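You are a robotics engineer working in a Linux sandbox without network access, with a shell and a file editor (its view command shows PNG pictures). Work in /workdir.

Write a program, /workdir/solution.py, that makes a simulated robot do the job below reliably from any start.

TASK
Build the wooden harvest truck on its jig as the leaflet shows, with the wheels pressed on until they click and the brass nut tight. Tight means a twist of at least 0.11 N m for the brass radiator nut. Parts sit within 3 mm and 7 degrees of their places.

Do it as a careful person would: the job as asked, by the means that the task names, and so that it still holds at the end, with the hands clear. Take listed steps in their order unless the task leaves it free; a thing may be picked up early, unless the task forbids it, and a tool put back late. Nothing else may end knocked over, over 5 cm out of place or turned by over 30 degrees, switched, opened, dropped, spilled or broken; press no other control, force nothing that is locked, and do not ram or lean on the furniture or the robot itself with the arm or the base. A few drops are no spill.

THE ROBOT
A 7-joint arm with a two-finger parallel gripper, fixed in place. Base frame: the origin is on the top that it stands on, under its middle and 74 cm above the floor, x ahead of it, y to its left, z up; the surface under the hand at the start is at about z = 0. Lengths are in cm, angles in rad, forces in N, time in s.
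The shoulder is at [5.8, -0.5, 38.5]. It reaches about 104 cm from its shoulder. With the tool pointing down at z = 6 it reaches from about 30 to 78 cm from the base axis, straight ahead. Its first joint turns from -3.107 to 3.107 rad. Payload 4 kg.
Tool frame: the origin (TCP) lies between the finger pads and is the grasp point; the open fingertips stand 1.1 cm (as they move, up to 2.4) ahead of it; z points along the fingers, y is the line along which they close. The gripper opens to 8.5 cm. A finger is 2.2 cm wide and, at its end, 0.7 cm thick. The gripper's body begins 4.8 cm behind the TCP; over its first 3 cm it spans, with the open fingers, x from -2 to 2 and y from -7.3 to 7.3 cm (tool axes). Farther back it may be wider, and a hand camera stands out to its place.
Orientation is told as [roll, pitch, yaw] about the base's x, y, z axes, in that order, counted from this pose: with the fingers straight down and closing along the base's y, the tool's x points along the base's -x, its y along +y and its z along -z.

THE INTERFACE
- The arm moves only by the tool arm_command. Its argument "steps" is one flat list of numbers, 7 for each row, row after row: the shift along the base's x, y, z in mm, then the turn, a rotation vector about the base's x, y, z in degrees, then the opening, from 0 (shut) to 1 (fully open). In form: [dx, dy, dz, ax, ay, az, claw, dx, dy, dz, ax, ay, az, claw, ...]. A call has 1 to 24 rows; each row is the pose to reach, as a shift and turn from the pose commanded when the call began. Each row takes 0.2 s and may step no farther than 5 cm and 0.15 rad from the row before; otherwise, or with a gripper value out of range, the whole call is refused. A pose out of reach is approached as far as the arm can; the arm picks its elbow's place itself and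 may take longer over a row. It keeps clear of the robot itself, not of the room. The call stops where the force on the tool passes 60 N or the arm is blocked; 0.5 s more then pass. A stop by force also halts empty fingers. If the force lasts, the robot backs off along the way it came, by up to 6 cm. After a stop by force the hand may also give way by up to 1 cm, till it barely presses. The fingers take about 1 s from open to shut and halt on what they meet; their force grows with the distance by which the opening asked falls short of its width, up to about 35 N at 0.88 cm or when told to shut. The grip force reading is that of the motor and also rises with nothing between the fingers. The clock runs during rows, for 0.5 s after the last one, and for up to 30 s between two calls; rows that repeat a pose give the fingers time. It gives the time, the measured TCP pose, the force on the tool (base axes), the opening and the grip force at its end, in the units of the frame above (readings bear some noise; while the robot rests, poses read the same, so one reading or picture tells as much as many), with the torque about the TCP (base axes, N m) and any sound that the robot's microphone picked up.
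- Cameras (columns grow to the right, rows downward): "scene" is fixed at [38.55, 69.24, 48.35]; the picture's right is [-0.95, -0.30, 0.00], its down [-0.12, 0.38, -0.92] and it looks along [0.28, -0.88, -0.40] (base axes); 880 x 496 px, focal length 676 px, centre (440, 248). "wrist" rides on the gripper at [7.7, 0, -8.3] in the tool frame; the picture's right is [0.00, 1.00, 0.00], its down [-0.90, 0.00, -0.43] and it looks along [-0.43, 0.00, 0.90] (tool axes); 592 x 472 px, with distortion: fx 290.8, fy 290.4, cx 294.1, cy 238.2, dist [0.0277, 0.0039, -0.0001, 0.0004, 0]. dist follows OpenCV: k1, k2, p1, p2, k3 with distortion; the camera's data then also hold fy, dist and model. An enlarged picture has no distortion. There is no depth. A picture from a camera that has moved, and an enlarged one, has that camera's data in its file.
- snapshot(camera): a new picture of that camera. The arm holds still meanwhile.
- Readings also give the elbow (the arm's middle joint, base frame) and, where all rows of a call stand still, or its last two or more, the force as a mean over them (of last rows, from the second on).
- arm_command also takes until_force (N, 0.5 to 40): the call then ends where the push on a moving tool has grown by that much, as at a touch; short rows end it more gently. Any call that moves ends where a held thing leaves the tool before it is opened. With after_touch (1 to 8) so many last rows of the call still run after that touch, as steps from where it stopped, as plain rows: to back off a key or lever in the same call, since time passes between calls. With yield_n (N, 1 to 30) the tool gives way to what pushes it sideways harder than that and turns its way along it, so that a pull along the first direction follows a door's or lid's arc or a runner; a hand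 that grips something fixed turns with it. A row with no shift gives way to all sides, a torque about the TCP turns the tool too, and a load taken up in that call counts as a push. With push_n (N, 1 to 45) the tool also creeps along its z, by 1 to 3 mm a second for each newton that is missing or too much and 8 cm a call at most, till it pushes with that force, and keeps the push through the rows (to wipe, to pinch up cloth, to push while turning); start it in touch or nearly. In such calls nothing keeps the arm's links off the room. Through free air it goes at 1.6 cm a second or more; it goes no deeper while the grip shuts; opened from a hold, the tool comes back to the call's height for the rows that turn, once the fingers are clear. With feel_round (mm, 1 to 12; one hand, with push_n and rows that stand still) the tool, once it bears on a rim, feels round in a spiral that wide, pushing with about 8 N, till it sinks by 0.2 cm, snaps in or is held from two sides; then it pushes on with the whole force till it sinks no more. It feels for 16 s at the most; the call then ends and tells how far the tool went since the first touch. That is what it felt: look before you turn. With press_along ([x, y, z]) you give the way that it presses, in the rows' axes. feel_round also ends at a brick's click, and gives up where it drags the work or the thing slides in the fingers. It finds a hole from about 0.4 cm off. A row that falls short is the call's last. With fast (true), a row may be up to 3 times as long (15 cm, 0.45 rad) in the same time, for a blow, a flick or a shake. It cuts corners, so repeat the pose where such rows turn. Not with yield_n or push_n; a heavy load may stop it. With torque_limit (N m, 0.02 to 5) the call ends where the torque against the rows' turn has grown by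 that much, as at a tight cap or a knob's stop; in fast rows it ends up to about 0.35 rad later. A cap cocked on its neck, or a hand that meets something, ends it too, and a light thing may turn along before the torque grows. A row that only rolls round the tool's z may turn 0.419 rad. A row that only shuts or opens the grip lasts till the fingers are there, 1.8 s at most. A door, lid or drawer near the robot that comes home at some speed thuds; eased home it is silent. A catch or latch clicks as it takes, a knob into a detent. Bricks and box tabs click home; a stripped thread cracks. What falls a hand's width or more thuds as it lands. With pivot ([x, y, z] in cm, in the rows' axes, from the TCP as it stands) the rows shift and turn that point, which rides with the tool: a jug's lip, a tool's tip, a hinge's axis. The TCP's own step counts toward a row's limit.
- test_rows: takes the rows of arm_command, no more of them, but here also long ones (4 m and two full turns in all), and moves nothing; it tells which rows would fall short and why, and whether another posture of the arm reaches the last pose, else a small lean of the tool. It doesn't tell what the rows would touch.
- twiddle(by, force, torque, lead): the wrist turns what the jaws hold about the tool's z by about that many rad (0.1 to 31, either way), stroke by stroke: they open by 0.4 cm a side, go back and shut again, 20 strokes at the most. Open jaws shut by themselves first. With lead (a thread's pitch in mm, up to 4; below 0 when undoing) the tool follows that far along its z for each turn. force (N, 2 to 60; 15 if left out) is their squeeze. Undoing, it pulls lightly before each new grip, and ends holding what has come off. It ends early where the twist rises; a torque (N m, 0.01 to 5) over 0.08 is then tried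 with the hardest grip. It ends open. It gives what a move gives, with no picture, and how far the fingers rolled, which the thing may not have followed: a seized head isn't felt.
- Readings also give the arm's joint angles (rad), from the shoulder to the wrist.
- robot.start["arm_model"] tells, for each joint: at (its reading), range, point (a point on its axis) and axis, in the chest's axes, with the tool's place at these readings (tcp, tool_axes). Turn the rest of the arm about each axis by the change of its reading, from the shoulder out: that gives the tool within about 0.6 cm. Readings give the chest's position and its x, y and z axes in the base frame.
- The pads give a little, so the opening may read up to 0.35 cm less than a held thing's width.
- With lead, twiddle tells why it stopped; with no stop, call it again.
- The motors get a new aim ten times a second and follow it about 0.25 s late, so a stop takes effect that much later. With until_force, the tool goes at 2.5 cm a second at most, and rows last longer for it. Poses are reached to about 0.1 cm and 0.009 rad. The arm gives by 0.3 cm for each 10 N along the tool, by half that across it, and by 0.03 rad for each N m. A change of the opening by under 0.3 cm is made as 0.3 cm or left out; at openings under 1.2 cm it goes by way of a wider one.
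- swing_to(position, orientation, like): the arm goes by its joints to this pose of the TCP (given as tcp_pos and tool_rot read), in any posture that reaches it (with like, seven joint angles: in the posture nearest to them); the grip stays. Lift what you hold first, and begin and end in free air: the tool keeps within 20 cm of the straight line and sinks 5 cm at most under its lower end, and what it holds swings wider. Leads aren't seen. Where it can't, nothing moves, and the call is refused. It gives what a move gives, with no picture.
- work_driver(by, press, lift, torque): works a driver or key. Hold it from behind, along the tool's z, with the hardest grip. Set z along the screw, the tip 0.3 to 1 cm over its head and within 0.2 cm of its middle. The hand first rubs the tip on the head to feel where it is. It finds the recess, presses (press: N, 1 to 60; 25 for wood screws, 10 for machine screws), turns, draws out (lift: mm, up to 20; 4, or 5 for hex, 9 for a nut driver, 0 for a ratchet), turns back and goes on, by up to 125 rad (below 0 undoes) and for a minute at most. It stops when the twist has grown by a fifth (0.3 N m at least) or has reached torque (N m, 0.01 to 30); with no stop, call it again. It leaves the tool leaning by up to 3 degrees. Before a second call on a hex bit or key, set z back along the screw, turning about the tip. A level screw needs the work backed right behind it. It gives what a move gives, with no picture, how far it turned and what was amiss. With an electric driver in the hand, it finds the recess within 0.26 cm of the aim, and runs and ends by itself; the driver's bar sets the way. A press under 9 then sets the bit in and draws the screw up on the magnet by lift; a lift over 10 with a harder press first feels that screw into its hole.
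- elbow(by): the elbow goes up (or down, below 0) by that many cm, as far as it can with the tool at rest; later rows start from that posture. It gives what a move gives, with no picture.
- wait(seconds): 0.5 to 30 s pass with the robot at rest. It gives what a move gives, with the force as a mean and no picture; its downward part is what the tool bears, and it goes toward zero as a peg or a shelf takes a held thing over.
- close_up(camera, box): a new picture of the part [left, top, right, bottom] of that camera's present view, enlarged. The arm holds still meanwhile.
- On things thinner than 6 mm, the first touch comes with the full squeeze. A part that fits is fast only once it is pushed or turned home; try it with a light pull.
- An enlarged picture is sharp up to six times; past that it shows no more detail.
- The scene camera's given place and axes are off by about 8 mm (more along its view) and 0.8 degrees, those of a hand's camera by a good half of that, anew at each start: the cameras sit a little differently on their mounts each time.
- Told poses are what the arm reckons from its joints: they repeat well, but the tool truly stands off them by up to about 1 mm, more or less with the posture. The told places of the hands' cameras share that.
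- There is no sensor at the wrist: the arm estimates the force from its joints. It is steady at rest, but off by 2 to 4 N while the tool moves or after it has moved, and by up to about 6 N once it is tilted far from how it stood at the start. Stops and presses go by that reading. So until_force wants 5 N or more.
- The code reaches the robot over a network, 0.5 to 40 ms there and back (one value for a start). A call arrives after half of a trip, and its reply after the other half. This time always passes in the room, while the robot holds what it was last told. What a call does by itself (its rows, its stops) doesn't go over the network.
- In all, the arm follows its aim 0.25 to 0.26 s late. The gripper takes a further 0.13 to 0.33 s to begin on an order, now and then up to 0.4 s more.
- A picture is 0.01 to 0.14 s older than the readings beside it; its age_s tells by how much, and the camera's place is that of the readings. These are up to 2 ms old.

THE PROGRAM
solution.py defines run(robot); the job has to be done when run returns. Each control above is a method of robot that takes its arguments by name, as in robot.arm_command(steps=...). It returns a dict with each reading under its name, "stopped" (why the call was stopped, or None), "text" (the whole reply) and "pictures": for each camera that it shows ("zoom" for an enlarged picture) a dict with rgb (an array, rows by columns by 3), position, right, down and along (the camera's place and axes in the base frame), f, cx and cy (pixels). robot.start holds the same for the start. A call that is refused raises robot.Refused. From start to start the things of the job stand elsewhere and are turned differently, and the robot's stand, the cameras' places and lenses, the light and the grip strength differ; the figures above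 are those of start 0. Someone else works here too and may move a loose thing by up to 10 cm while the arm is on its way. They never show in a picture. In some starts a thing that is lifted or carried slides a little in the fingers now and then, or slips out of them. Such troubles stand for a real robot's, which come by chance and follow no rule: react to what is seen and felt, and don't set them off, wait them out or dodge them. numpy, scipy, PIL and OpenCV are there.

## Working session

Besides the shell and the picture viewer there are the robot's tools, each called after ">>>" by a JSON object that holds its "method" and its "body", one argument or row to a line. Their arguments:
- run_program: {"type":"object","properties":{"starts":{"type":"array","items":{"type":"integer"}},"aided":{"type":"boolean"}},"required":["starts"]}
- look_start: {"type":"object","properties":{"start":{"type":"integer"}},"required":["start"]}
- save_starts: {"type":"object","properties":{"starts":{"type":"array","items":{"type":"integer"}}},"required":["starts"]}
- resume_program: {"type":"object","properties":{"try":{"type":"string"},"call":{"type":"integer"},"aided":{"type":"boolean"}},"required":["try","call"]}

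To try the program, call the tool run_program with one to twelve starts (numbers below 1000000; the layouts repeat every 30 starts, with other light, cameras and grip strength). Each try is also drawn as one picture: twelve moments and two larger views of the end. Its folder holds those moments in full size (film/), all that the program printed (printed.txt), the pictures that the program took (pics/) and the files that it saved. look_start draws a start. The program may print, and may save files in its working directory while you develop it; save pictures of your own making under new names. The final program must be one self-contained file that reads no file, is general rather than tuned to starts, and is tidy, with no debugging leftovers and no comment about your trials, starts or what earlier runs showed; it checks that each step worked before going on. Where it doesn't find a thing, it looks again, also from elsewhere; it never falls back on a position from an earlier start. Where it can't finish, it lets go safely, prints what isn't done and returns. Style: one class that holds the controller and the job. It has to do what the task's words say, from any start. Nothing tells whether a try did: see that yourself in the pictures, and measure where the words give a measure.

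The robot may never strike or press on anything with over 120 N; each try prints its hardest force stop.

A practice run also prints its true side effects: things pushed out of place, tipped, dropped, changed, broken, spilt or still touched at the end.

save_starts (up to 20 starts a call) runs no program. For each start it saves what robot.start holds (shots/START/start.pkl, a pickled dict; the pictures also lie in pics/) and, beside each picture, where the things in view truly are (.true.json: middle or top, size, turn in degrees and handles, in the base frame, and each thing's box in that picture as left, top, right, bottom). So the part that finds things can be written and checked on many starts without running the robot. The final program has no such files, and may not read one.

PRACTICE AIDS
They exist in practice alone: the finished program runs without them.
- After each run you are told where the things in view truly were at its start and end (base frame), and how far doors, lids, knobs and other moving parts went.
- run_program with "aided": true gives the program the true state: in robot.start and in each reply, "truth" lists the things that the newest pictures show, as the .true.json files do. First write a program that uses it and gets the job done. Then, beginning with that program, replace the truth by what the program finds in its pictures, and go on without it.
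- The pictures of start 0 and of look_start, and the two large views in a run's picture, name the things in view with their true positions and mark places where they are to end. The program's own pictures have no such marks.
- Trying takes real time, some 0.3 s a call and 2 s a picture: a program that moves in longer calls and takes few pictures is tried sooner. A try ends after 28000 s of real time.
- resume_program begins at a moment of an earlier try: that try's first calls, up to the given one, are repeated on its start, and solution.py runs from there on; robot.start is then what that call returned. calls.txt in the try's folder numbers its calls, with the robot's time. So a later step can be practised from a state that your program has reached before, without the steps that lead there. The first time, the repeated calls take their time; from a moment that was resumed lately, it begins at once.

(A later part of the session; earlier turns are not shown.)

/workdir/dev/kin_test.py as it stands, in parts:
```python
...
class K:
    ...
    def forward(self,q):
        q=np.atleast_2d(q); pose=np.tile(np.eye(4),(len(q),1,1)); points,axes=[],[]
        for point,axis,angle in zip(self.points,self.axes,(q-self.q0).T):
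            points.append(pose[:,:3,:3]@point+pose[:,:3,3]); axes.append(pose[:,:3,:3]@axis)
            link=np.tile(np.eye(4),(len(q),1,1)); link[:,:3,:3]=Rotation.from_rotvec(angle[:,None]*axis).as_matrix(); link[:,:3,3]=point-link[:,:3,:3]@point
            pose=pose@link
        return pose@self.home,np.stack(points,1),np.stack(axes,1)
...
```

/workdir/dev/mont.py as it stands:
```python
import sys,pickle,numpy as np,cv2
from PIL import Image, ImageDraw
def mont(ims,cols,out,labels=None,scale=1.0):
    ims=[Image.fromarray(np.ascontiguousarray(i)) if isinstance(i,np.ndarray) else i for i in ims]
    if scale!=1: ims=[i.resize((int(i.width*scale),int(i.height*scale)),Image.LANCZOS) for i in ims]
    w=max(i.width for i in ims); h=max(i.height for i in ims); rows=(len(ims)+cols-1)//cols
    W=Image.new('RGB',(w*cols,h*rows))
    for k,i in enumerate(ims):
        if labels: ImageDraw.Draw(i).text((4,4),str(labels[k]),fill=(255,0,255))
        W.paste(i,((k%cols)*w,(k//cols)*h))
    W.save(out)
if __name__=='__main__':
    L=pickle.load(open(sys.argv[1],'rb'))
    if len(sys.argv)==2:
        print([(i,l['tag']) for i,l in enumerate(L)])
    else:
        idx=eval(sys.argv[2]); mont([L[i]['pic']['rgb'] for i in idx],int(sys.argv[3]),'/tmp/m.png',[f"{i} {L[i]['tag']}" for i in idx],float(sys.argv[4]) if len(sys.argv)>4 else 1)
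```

View /tmp/m.png

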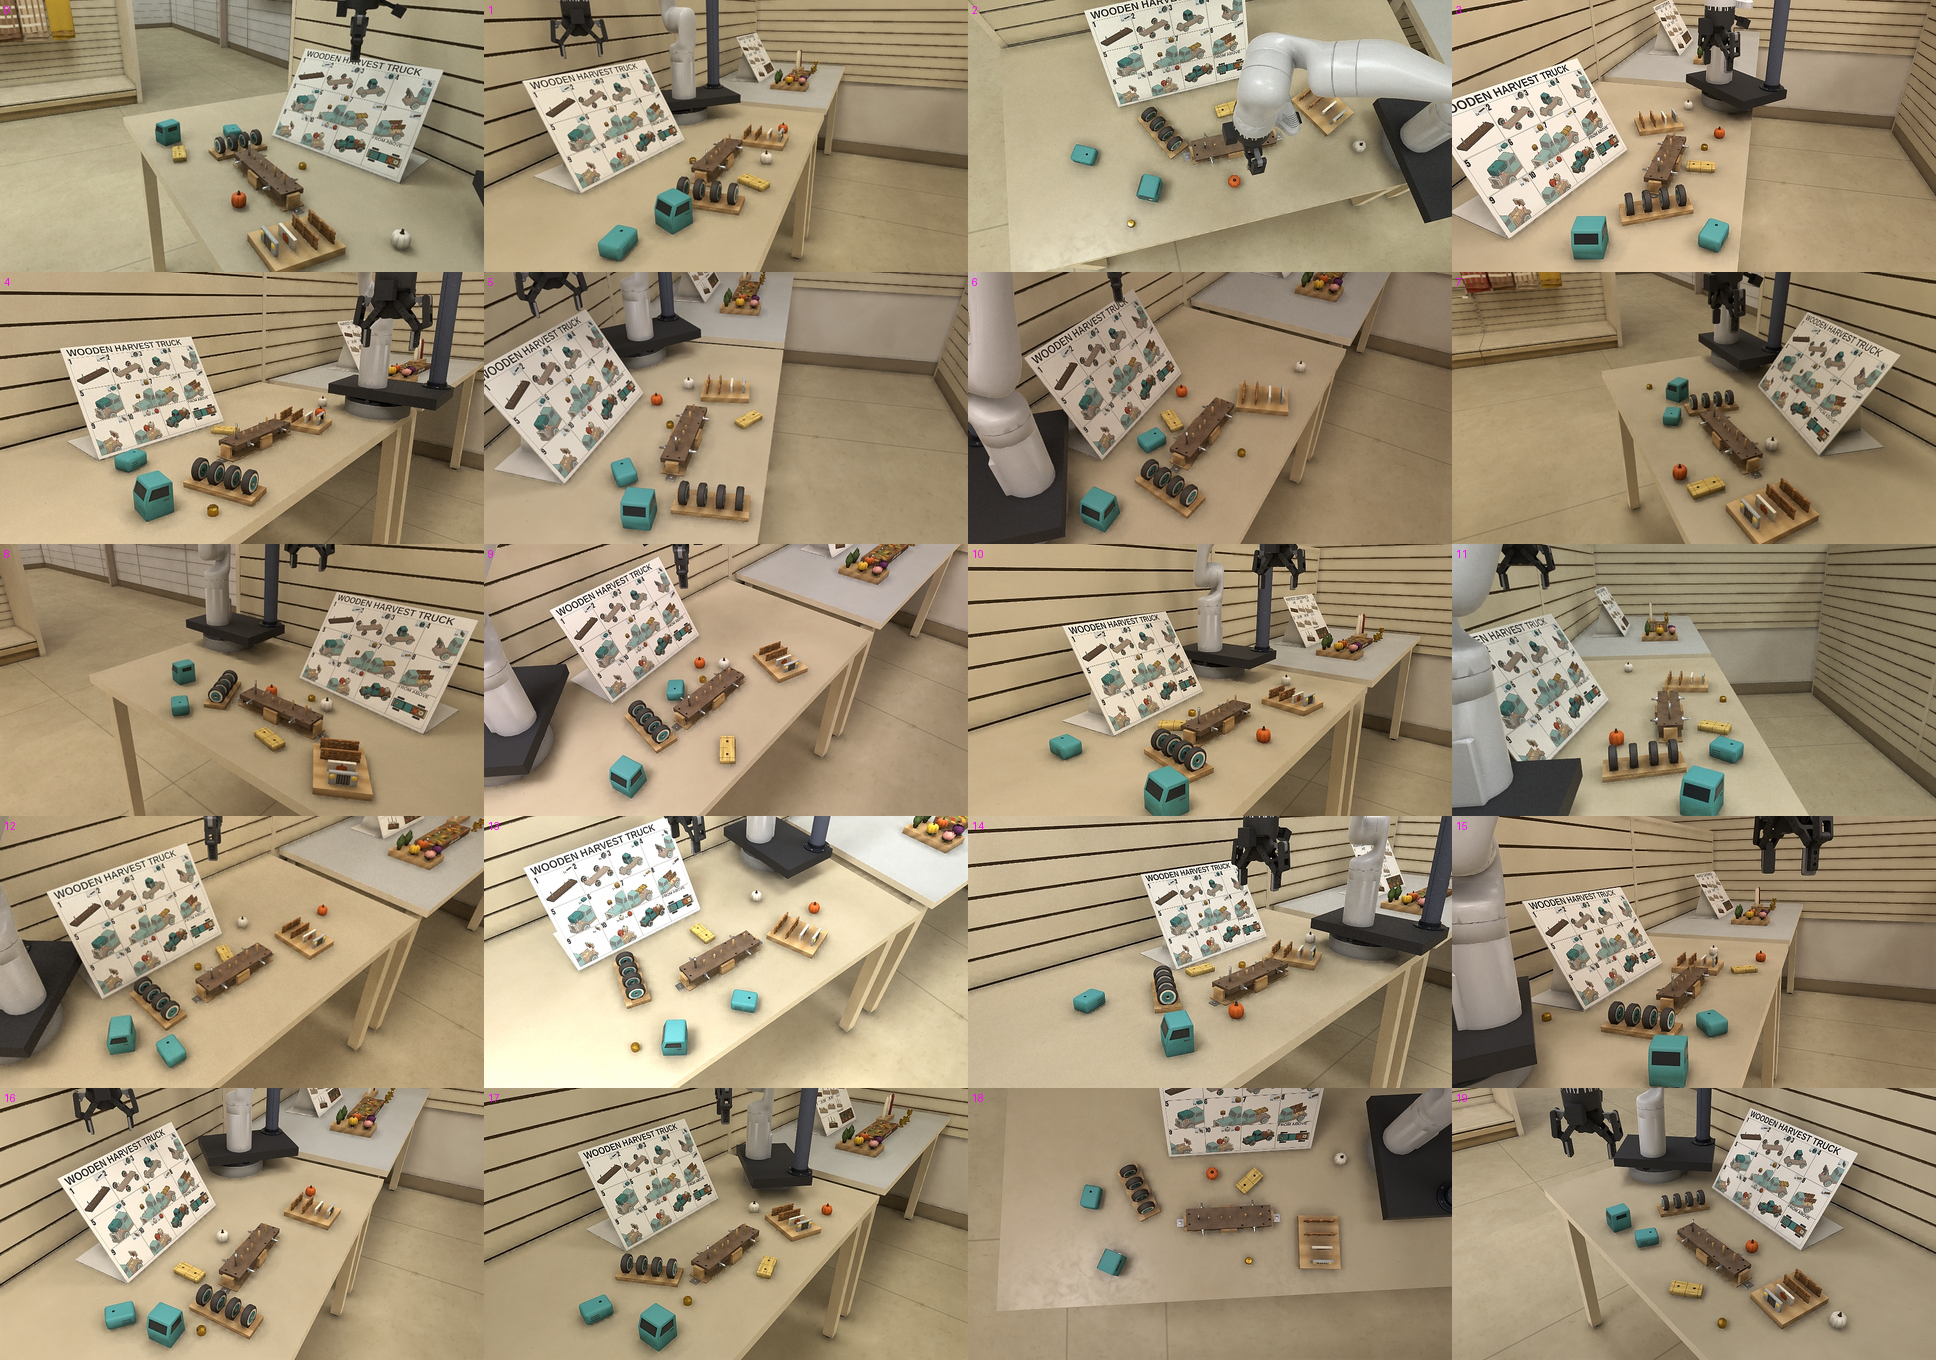

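```bash
cd /workdir && python3 dev/mont.py runs/005_start9/log.pkl && python3 dev/mont.py runs/004_start0/log.pkl && python3 dev/mont.py runs/005_start9/log.pkl "[0,1,12,13,18,22,27,30,33,46,47,48,49,51,55,59]" 4 0.8 && cp /tmp/m.png /tmp/m1.png && python3 dev/mont.py runs/004_start0/log.pkl "[0,1,8,9,20,21,47,48,53,54,60,61,77,78,81,82]" 4 0.8
```

```text
[(0, 'ch45_-7.5'), (1, 'ch45_7.5'), (2, 'ch135_-7.5'), (3, 'ch135_7.5'), (4, 'ch135_-7.5'), (5, 'ch135_7.5'), (6, 'ch225_-7.5'), (7, 'ch225_7.5'), (8, 'ch315_-7.5'), (9, 'ch315_7.5'), (10, 'ch315_-7.5'), (11, 'ch315_7.5'), (12, 'teal truck cab'), (13, 'teal truck cab'), (14, 'teal truck cab'), (15, 'teal truck cab'), (16, 'teal truck cab'), (17, 'teal truck cab'), (18, 'little hay bale'), (19, 'little hay bale'), (20, 'little hay bale'), (21, 'little hay bale'), (22, 'teal truck hood'), (23, 'teal truck hood'), (24, 'teal truck hood'), (25, 'teal truck hood'), (26, 'teal truck hood'), (27, 'brass radiator nut'), (28, 'brass radiator nut'), (29, 'brass radiator nut'), (30, 'orange wooden pumpkin'), (31, 'orange wooden pumpkin'), (32, 'orange wooden pumpkin'), (33, 'white wooden pumpkin'), (34, 'white wooden pumpkin'), (35, 'white wooden pumpkin'), (36, 'base'), (37, 'base'), (38, 'base'), (39, 'base'), (40, 'hand'), (41, 'hand'), (42, 'hand'), (43, 'hand'), (44, 'hand'), (45, 'hand'), (46, 'pre teal truck cab'), (47, 'held teal truck cab'), (48, 'lift teal truck cab'), (49, 'under teal truck cab'), (50, 'under teal truck cab'), (51, 'pre teal truck hood'), (52, 'held teal truck hood'), (53, 'lift teal truck hood'), (54, 'under teal truck hood'), (55, 'under teal truck hood'), (56, 'pre orange wooden pumpkin'), (57, 'held orange wooden pumpkin'), (58, 'lift orange wooden pumpkin'), (59, 'under orange wooden pumpkin'), (60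, 'under orange wooden pumpkin'), (61, 'pre brass radiator nut'), (62, 'held brass radiator nut'), (63, 'lift brass radiator nut'), (64, 'under brass radiator nut'), (65, 'under brass radiator nut')]
[(0, 'ch20'), (1, 'ch20_-7.5'), (2, 'ch20_0'), (3, 'ch20_7.5'), (4, 'ch45'), (5, 'ch45_-7.5'), (6, 'ch45_0'), (7, 'ch45_7.5'), (8, 'ch45'), (9, 'ch45_-7.5'), (10, 'ch45_0'), (11, 'ch45_7.5'), (12, 'ch90'), (13, 'ch90_-7.5'), (14, 'ch90_0'), (15, 'ch90_7.5'), (16, 'ch135'), (17, 'ch135_-7.5'), (18, 'ch135_0'), (19, 'ch135_7.5'), (20, 'ch135'), (21, 'ch135_-7.5'), (22, 'ch135_0'), (23, 'ch135_7.5'), (24, 'ch180'), (25, 'ch180_-7.5'), (26, 'ch180_0'), (27, 'ch180_7.5'), (28, 'ch225'), (29, 'ch225_-7.5'), (30, 'ch225_0'), (31, 'ch225_7.5'), (32, 'ch225'), (33, 'ch225_-7.5'), (34, 'ch225_0'), (35, 'ch225_7.5'), (36, 'ch270'), (37, 'ch270_-7.5'), (38, 'ch270_0'), (39, 'ch270_7.5'), (40, 'ch315'), (41, 'ch315_-7.5'), (42, 'ch315_0'), (43, 'ch315_7.5'), (44, 'hand'), (45, 'hand'), (46, 'sc'), (47, 'rack42'), (48, 'rack42'), (49, 'rack42'), (50, 'rack42'), (51, 'rack42'), (52, 'rack132'), (53, 'rack132'), (54, 'rack132'), (55, 'rack132'), (56, 'rack132'), (57, 'rack222'), (58, 'rack222'), (59, 'rack222'), (60, 'rack222'), (61, 'rack222'), (62, 'rack222'), (63, 'rack222'), (64, 'rack222'), (65, 'rack222'), (66, 'rack222'), (67, 'rack132'), (68, 'rack132'), (69, 'rack132'), (70, 'rack132'), (71, 'rack132'), (72, 'rack312'), (73, 'rack312'), (74, 'rack312'), (75, 'rack312'), (76, 'rack312'), (77, 'wh226'), (78, 'wh226'), (79, 'wh226'), (80, 'wh316'), (81, 'wh316'), (82, 'wh316'), (83, 'wh46'), (84, 'wh46'), (85, 'wh46'), (86, 'wh46'), (87, 'wh46'), (88, 'wh46')]
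```

View /tmp/m1.png

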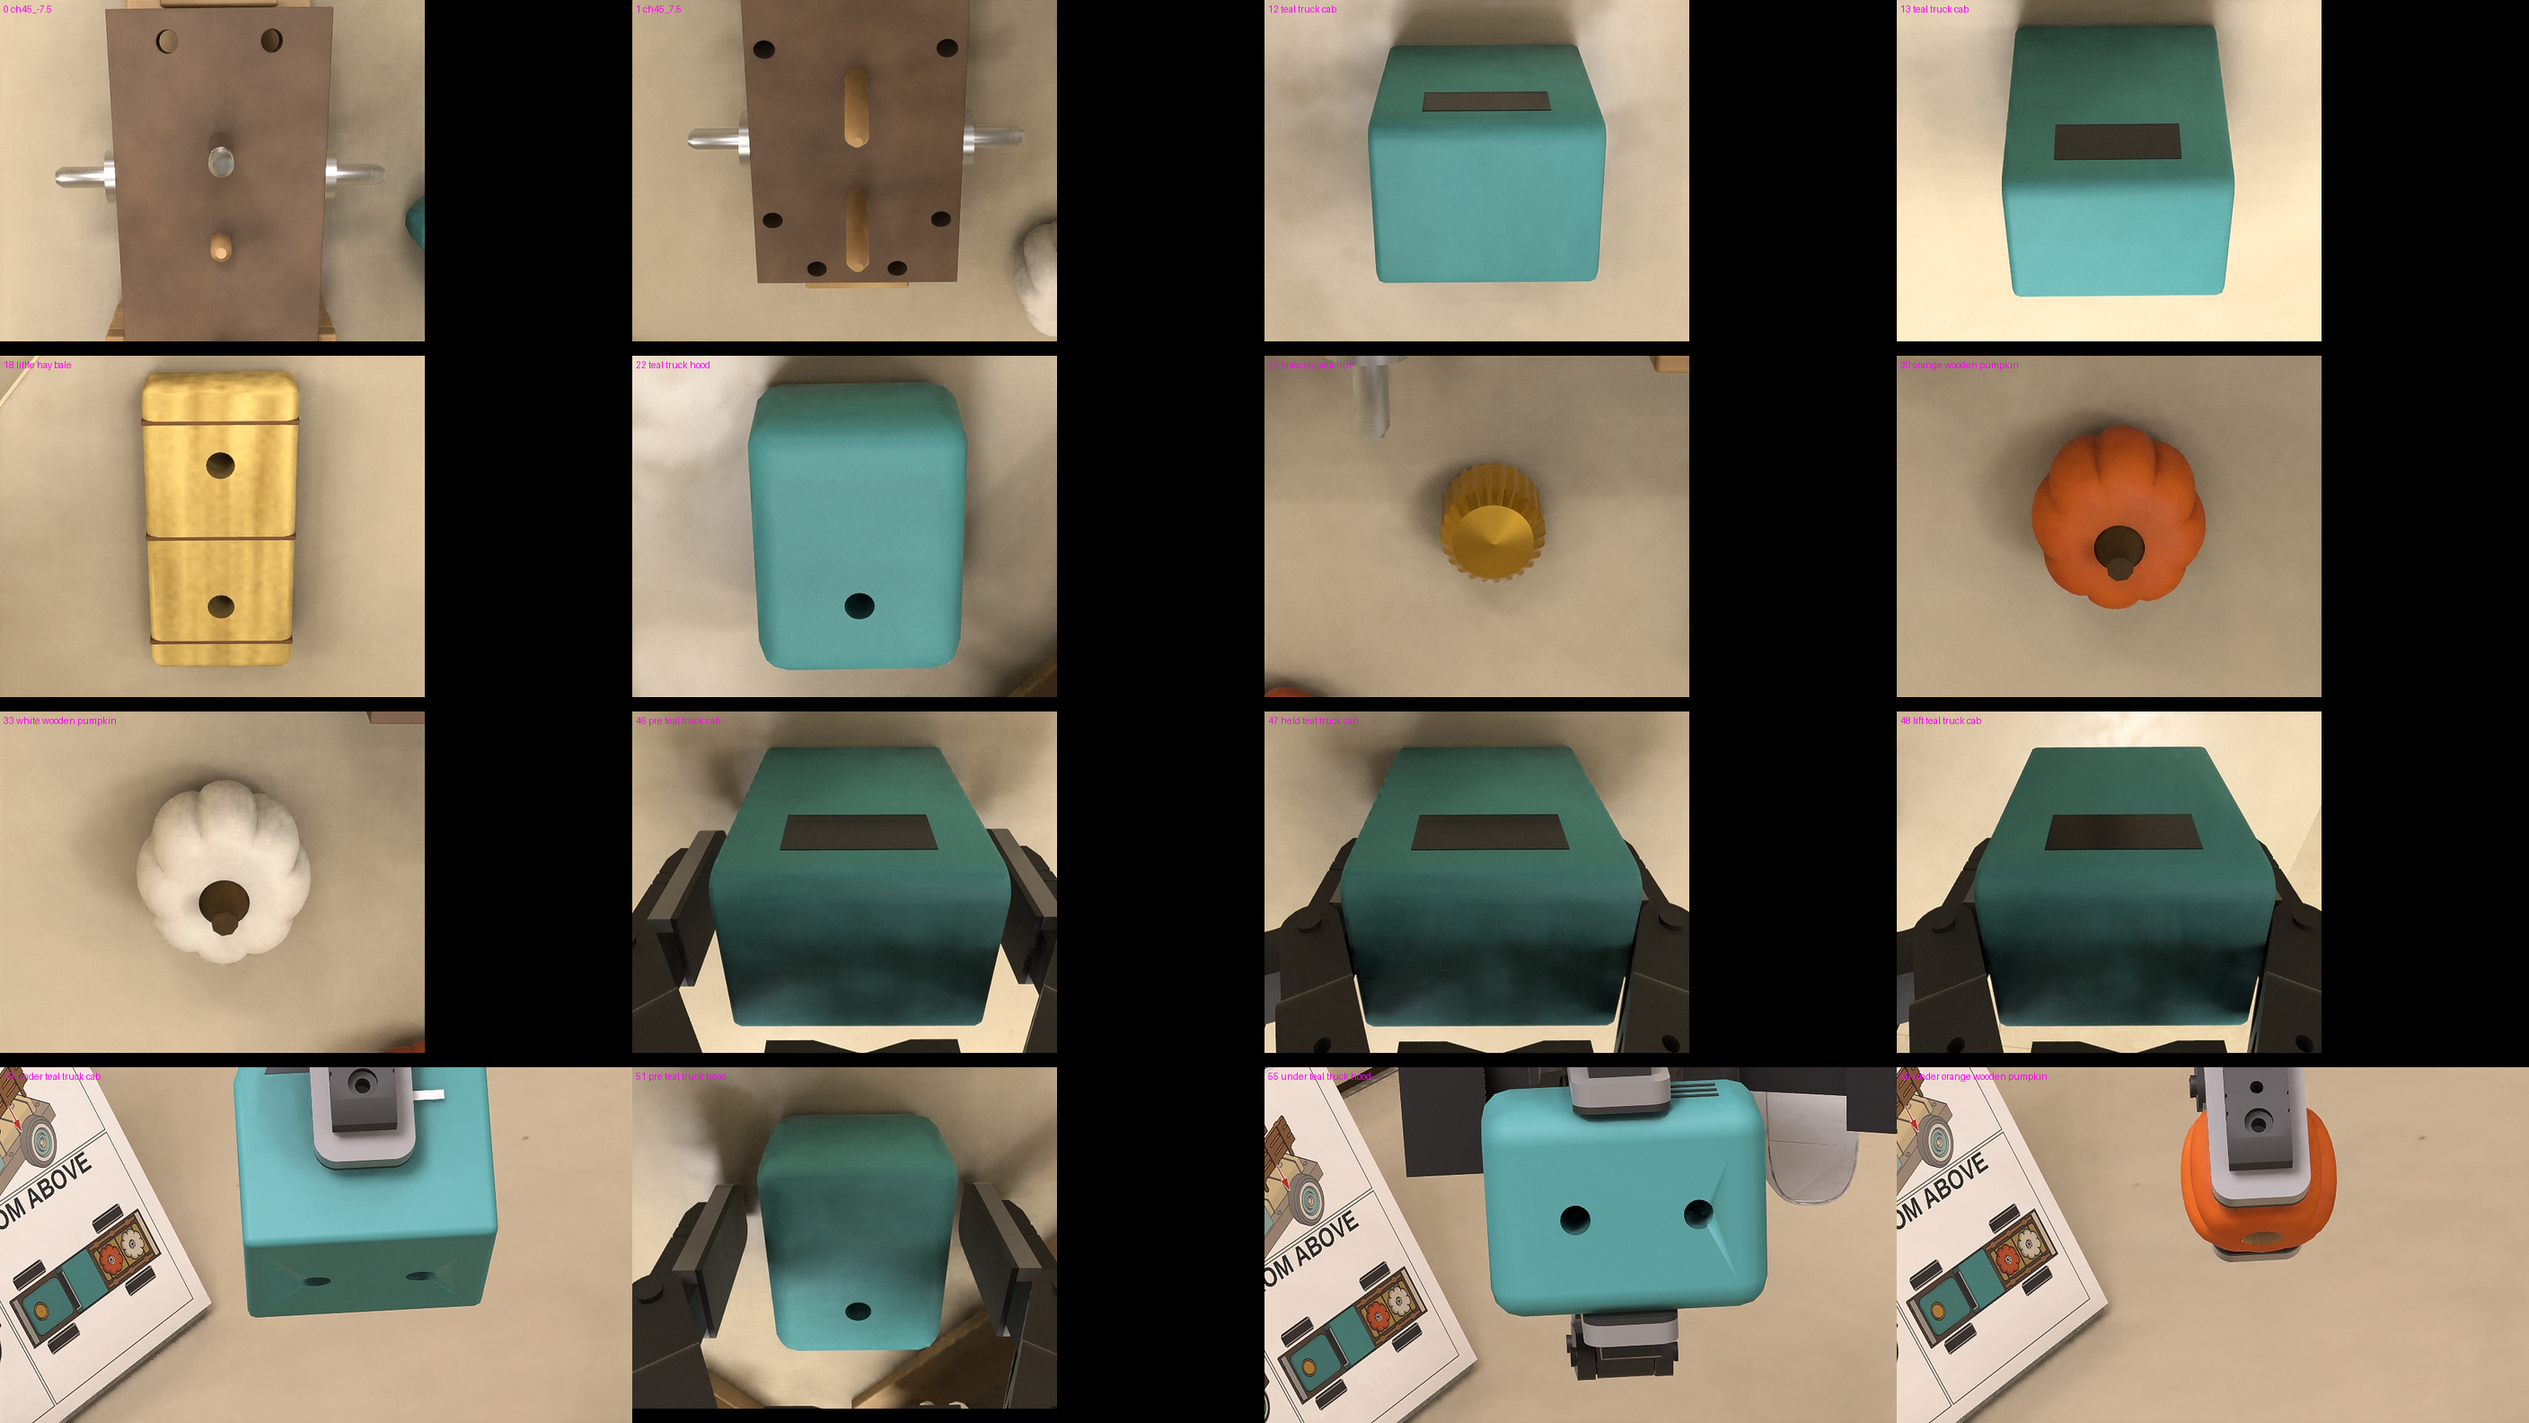

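View /tmp/m.png

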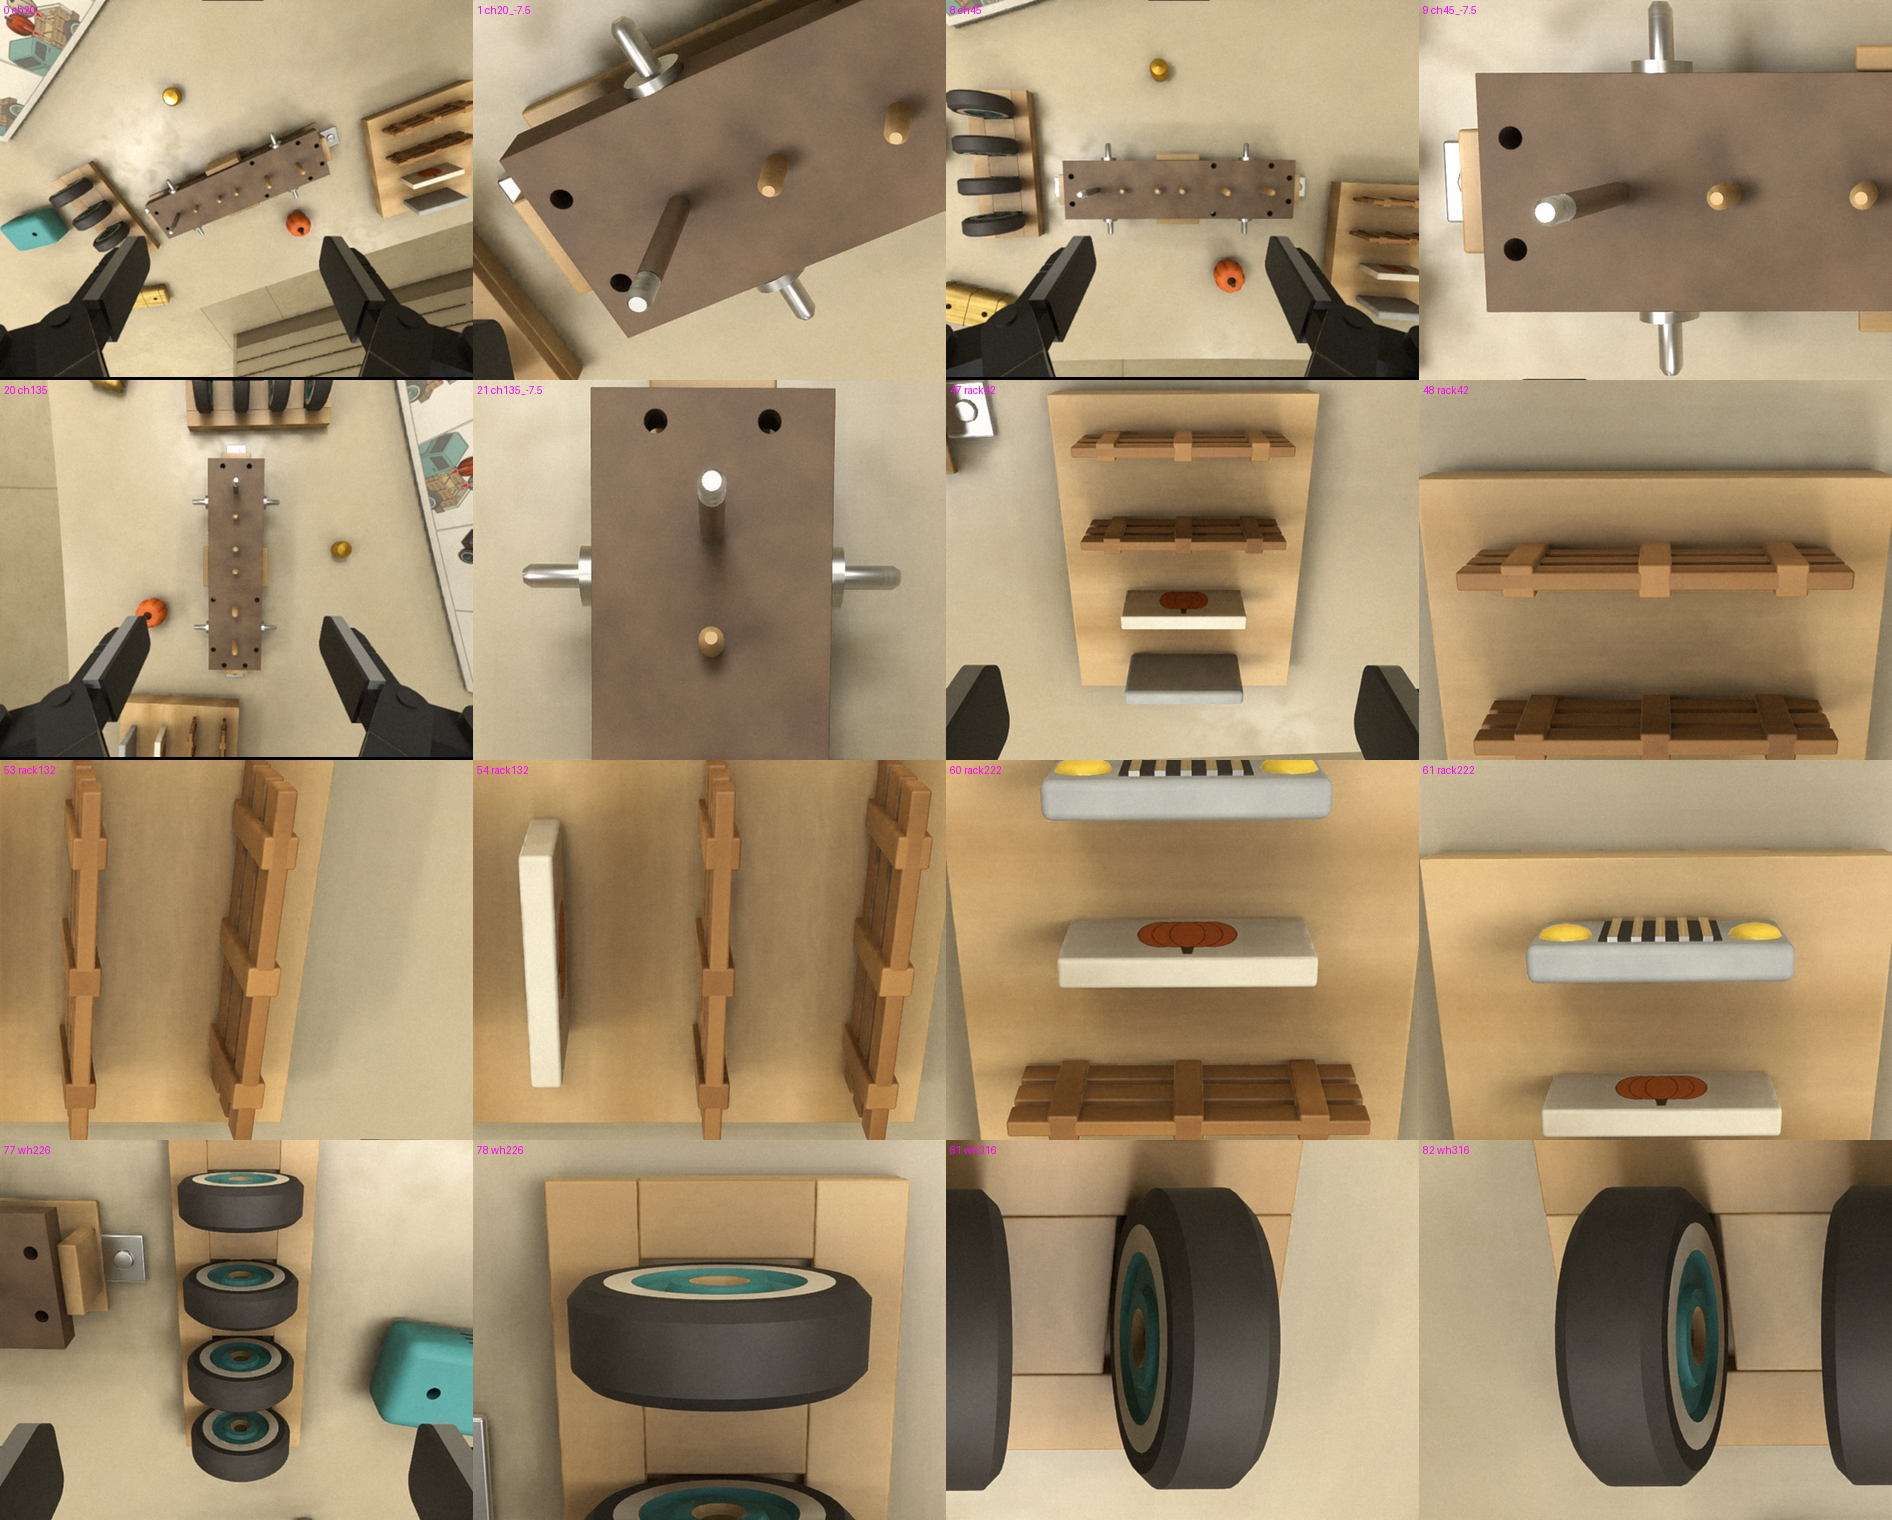

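```bash
cd /workdir && python3 - <<'E'
import sys; sys.path.insert(0,'dev')
from kin_test import *
np.set_printoptions(precision=3,suppress=True,linewidth=160)
for s in (0,5,9):
    d=pickle.load(open(f'shots/{s}/start.pkl','rb')); k=K(d)
    T,P,A=k.forward(np.zeros(7)); print(T[0]); print(np.c_[P[0],A[0]]); print(d['chest position'],d['chest axes'])
print(d['text'])
for s in range(20):
    d=pickle.load(open(f'shots/{s}/start.pkl','rb')); print(s,d['tcp_pos'],d['tool_rot'],d['joint angles'],d['chest position'])
E
python3 dev/mont.py runs/005_start9/log.pkl "[40,41,42,43,44,45]" 3 0.7
```

```text
[[ -1.     -0.      0.      5.993]
 [  0.     -1.     -0.      0.16 ]
 [  0.     -0.      1.    142.952]
 [  0.      0.      0.      1.   ]]
[[  6.      0.03   25.66    0.      0.      1.   ]
 [  6.003  -0.503  38.49   -0.      1.      0.   ]
 [  6.001  -1.144  59.528   0.     -0.     -1.   ]
 [  5.999  -0.505  80.568  -0.      1.      0.   ]
 [  5.999   0.129 101.409   0.      0.     -1.   ]
 [  5.991   0.144 112.002  -0.      1.      0.   ]
 [  5.991   0.159 128.752  -0.      0.     -1.   ]]
[-0.0, 0.03, 38.49] [[1.0, 0.0002, 0.0], [-0.0002, 1.0, 0.0], [0.0, 0.0, 1.0]]
[[ -1.      0.      0.      6.003]
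 [ -0.     -1.      0.      0.156]
 [  0.      0.      1.    142.932]
 [  0.      0.      0.      1.   ]]
[[  6.      0.01   25.63    0.      0.      1.   ]
 [  5.995  -0.527  38.46   -0.      1.      0.   ]
 [  6.     -1.164  59.507  -0.      0.     -1.   ]
 [  5.998  -0.528  80.543  -0.      1.     -0.   ]
 [  5.999   0.109 101.391   0.     -0.     -1.   ]
 [  6.002   0.125 111.982  -0.      1.     -0.   ]
 [  6.004   0.149 128.732  -0.     -0.     -1.   ]]
[0.0, 0.01, 38.46] [[1.0, 0.0002, 0.0], [-0.0002, 1.0, 0.0], [0.0, 0.0, 1.0]]
[[ -1.     -0.     -0.      5.955]
 [  0.     -1.      0.      0.12 ]
 [ -0.      0.      1.    142.962]
 [  0.      0.      0.      1.   ]]
[[  5.97   -0.01   25.67    0.      0.      1.   ]
 [  5.966  -0.551  38.5     0.      1.      0.   ]
 [  5.968  -1.185  59.54    0.     -0.     -1.   ]
 [  5.969  -0.552  80.579   0.      1.     -0.   ]
 [  5.967   0.093 101.424   0.     -0.     -1.   ]
 [  5.959   0.107 112.012  -0.      1.     -0.   ]
 [  5.956   0.124 128.762   0.     -0.     -1.   ]]
[-0.03, -0.01, 38.5] [[1.0, 0.0, 0.0], [0.0, 1.0, 0.0], [0.0, 0.0, 1.0]]
time: 0.0
tcp_pos: [47.92, 25.67, 33.43]
tool_rot: [0.002, 0.0, -0.002]
wrist_force: [0.0, 0.0, 0.0]
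torque: [0.0, 0.0, 0.0]
opening: 8.52
grip_force: 0.0
joint angles: [0.288, 0.529, -0.417, 1.436, 0.218, 1.222, 2.41]
elbow: [26.31, 5.39, 75.0]
chest position: [-0.03, -0.01, 38.5]
chest axes: [[1.0, 0.0, 0.0], [0.0, 1.0, 0.0], [0.0, 0.0, 1.0]]
0 [39.57, -25.14, 30.96] [-0.002, 0.0, 0.0] [-0.41, 0.365, 0.318, 1.752, -0.127, 1.045, -2.368] [-0.0, 0.03, 38.49]
1 [25.55, -35.16, 30.63] [0.0, 0.0, 0.002] [-1.012, 0.328, 0.072, 1.805, -0.028, 1.011, -2.046] [-0.0, 0.01, 38.5]
2 [54.25, -2.32, 27.53] [0.0, 0.0, 0.0] [0.447, 0.628, 0.806, 1.6, -0.489, 1.126, -2.662] [0.0, -0.01, 38.45]
3 [30.78, 30.04, 27.68] [0.0, 0.0, 0.0] [0.761, 0.353, -0.152, 1.888, 0.066, 0.906, 2.196] [0.01, -0.01, 38.49]
4 [50.68, 19.78, 29.53] [0.004, 0.0, -0.005] [0.016, 0.614, -0.656, 1.513, 0.393, 1.148, 2.393] [-0.0, -0.01, 38.47]
5 [34.37, -30.33, 33.39] [0.0, 0.0, 0.0] [-0.775, 0.323, 0.061, 1.712, -0.021, 1.108, -2.299] [0.0, 0.01, 38.46]
6 [29.38, 37.26, 32.77] [0.0, 0.002, -0.002] [0.939, 0.387, -0.094, 1.637, 0.038, 1.119, 2.096] [-0.02, 0.01, 38.5]
7 [30.65, 42.65, 30.4] [0.0, 0.0, 0.0] [0.953, 0.529, -0.145, 1.494, 0.082, 1.124, 2.028] [0.01, 0.0, 38.49]
8 [12.45, 44.23, 36.72] [0.0, 0.0, 0.0] [1.384, 0.365, -0.056, 1.534, 0.021, 1.243, 1.7] [-0.0, 0.01, 38.46]
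9 [47.92, 25.67, 33.43] [0.002, 0.0, -0.002] [0.288, 0.529, -0.417, 1.436, 0.218, 1.222, 2.41] [-0.03, -0.01, 38.5]
10 [26.66, 37.42, 36.2] [0.0, 0.0, 0.0] [1.026, 0.325, -0.052, 1.611, 0.017, 1.204, 2.059] [0.01, 0.0, 38.49]
11 [53.97, 6.47, 35.14] [0.0, -0.002, 0.0] [-0.401, 0.63, -0.937, 1.419, 0.51, 1.344, 2.587] [-0.01, 0.01, 38.5]
12 [48.23, 25.04, 36.55] [0.0, 0.0, 0.0] [0.302, 0.496, -0.375, 1.372, 0.182, 1.307, 2.457] [-0.0, 0.02, 38.48]
13 [47.24, 17.9, 31.72] [0.0, 0.0, -0.002] [-0.068, 0.522, -0.728, 1.609, 0.37, 1.154, 2.395] [-0.01, -0.01, 38.51]
14 [52.59, -2.19, 29.07] [0.0, 0.0, 0.0] [0.55, 0.618, 0.963, 1.641, -0.541, 1.173, -2.599] [-0.01, 0.0, 38.48]
15 [49.99, -21.35, 34.17] [0.0, 0.0, 0.0] [-0.106, 0.508, 0.555, 1.457, -0.274, 1.255, -2.45] [-0.01, -0.02, 38.5]
16 [35.28, -41.35, 32.81] [0.0, 0.0, 0.0] [-0.916, 0.527, 0.068, 1.403, -0.037, 1.213, -2.154] [-0.02, -0.02, 38.48]
17 [24.4, 36.24, 36.08] [0.0, 0.0, 0.0] [1.04, 0.281, -0.073, 1.679, 0.021, 1.183, 2.023] [0.02, 0.01, 38.47]
18 [49.64, -22.09, 30.36] [0.0, -0.002, 0.002] [-0.157, 0.539, 0.496, 1.527, -0.272, 1.145, -2.433] [0.0, -0.01, 38.48]
19 [54.93, -3.51, 32.93] [0.0, 0.002, -0.002] [0.414, 0.576, 0.806, 1.48, -0.424, 1.269, -2.704] [0.01, -0.01, 38.47]
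```

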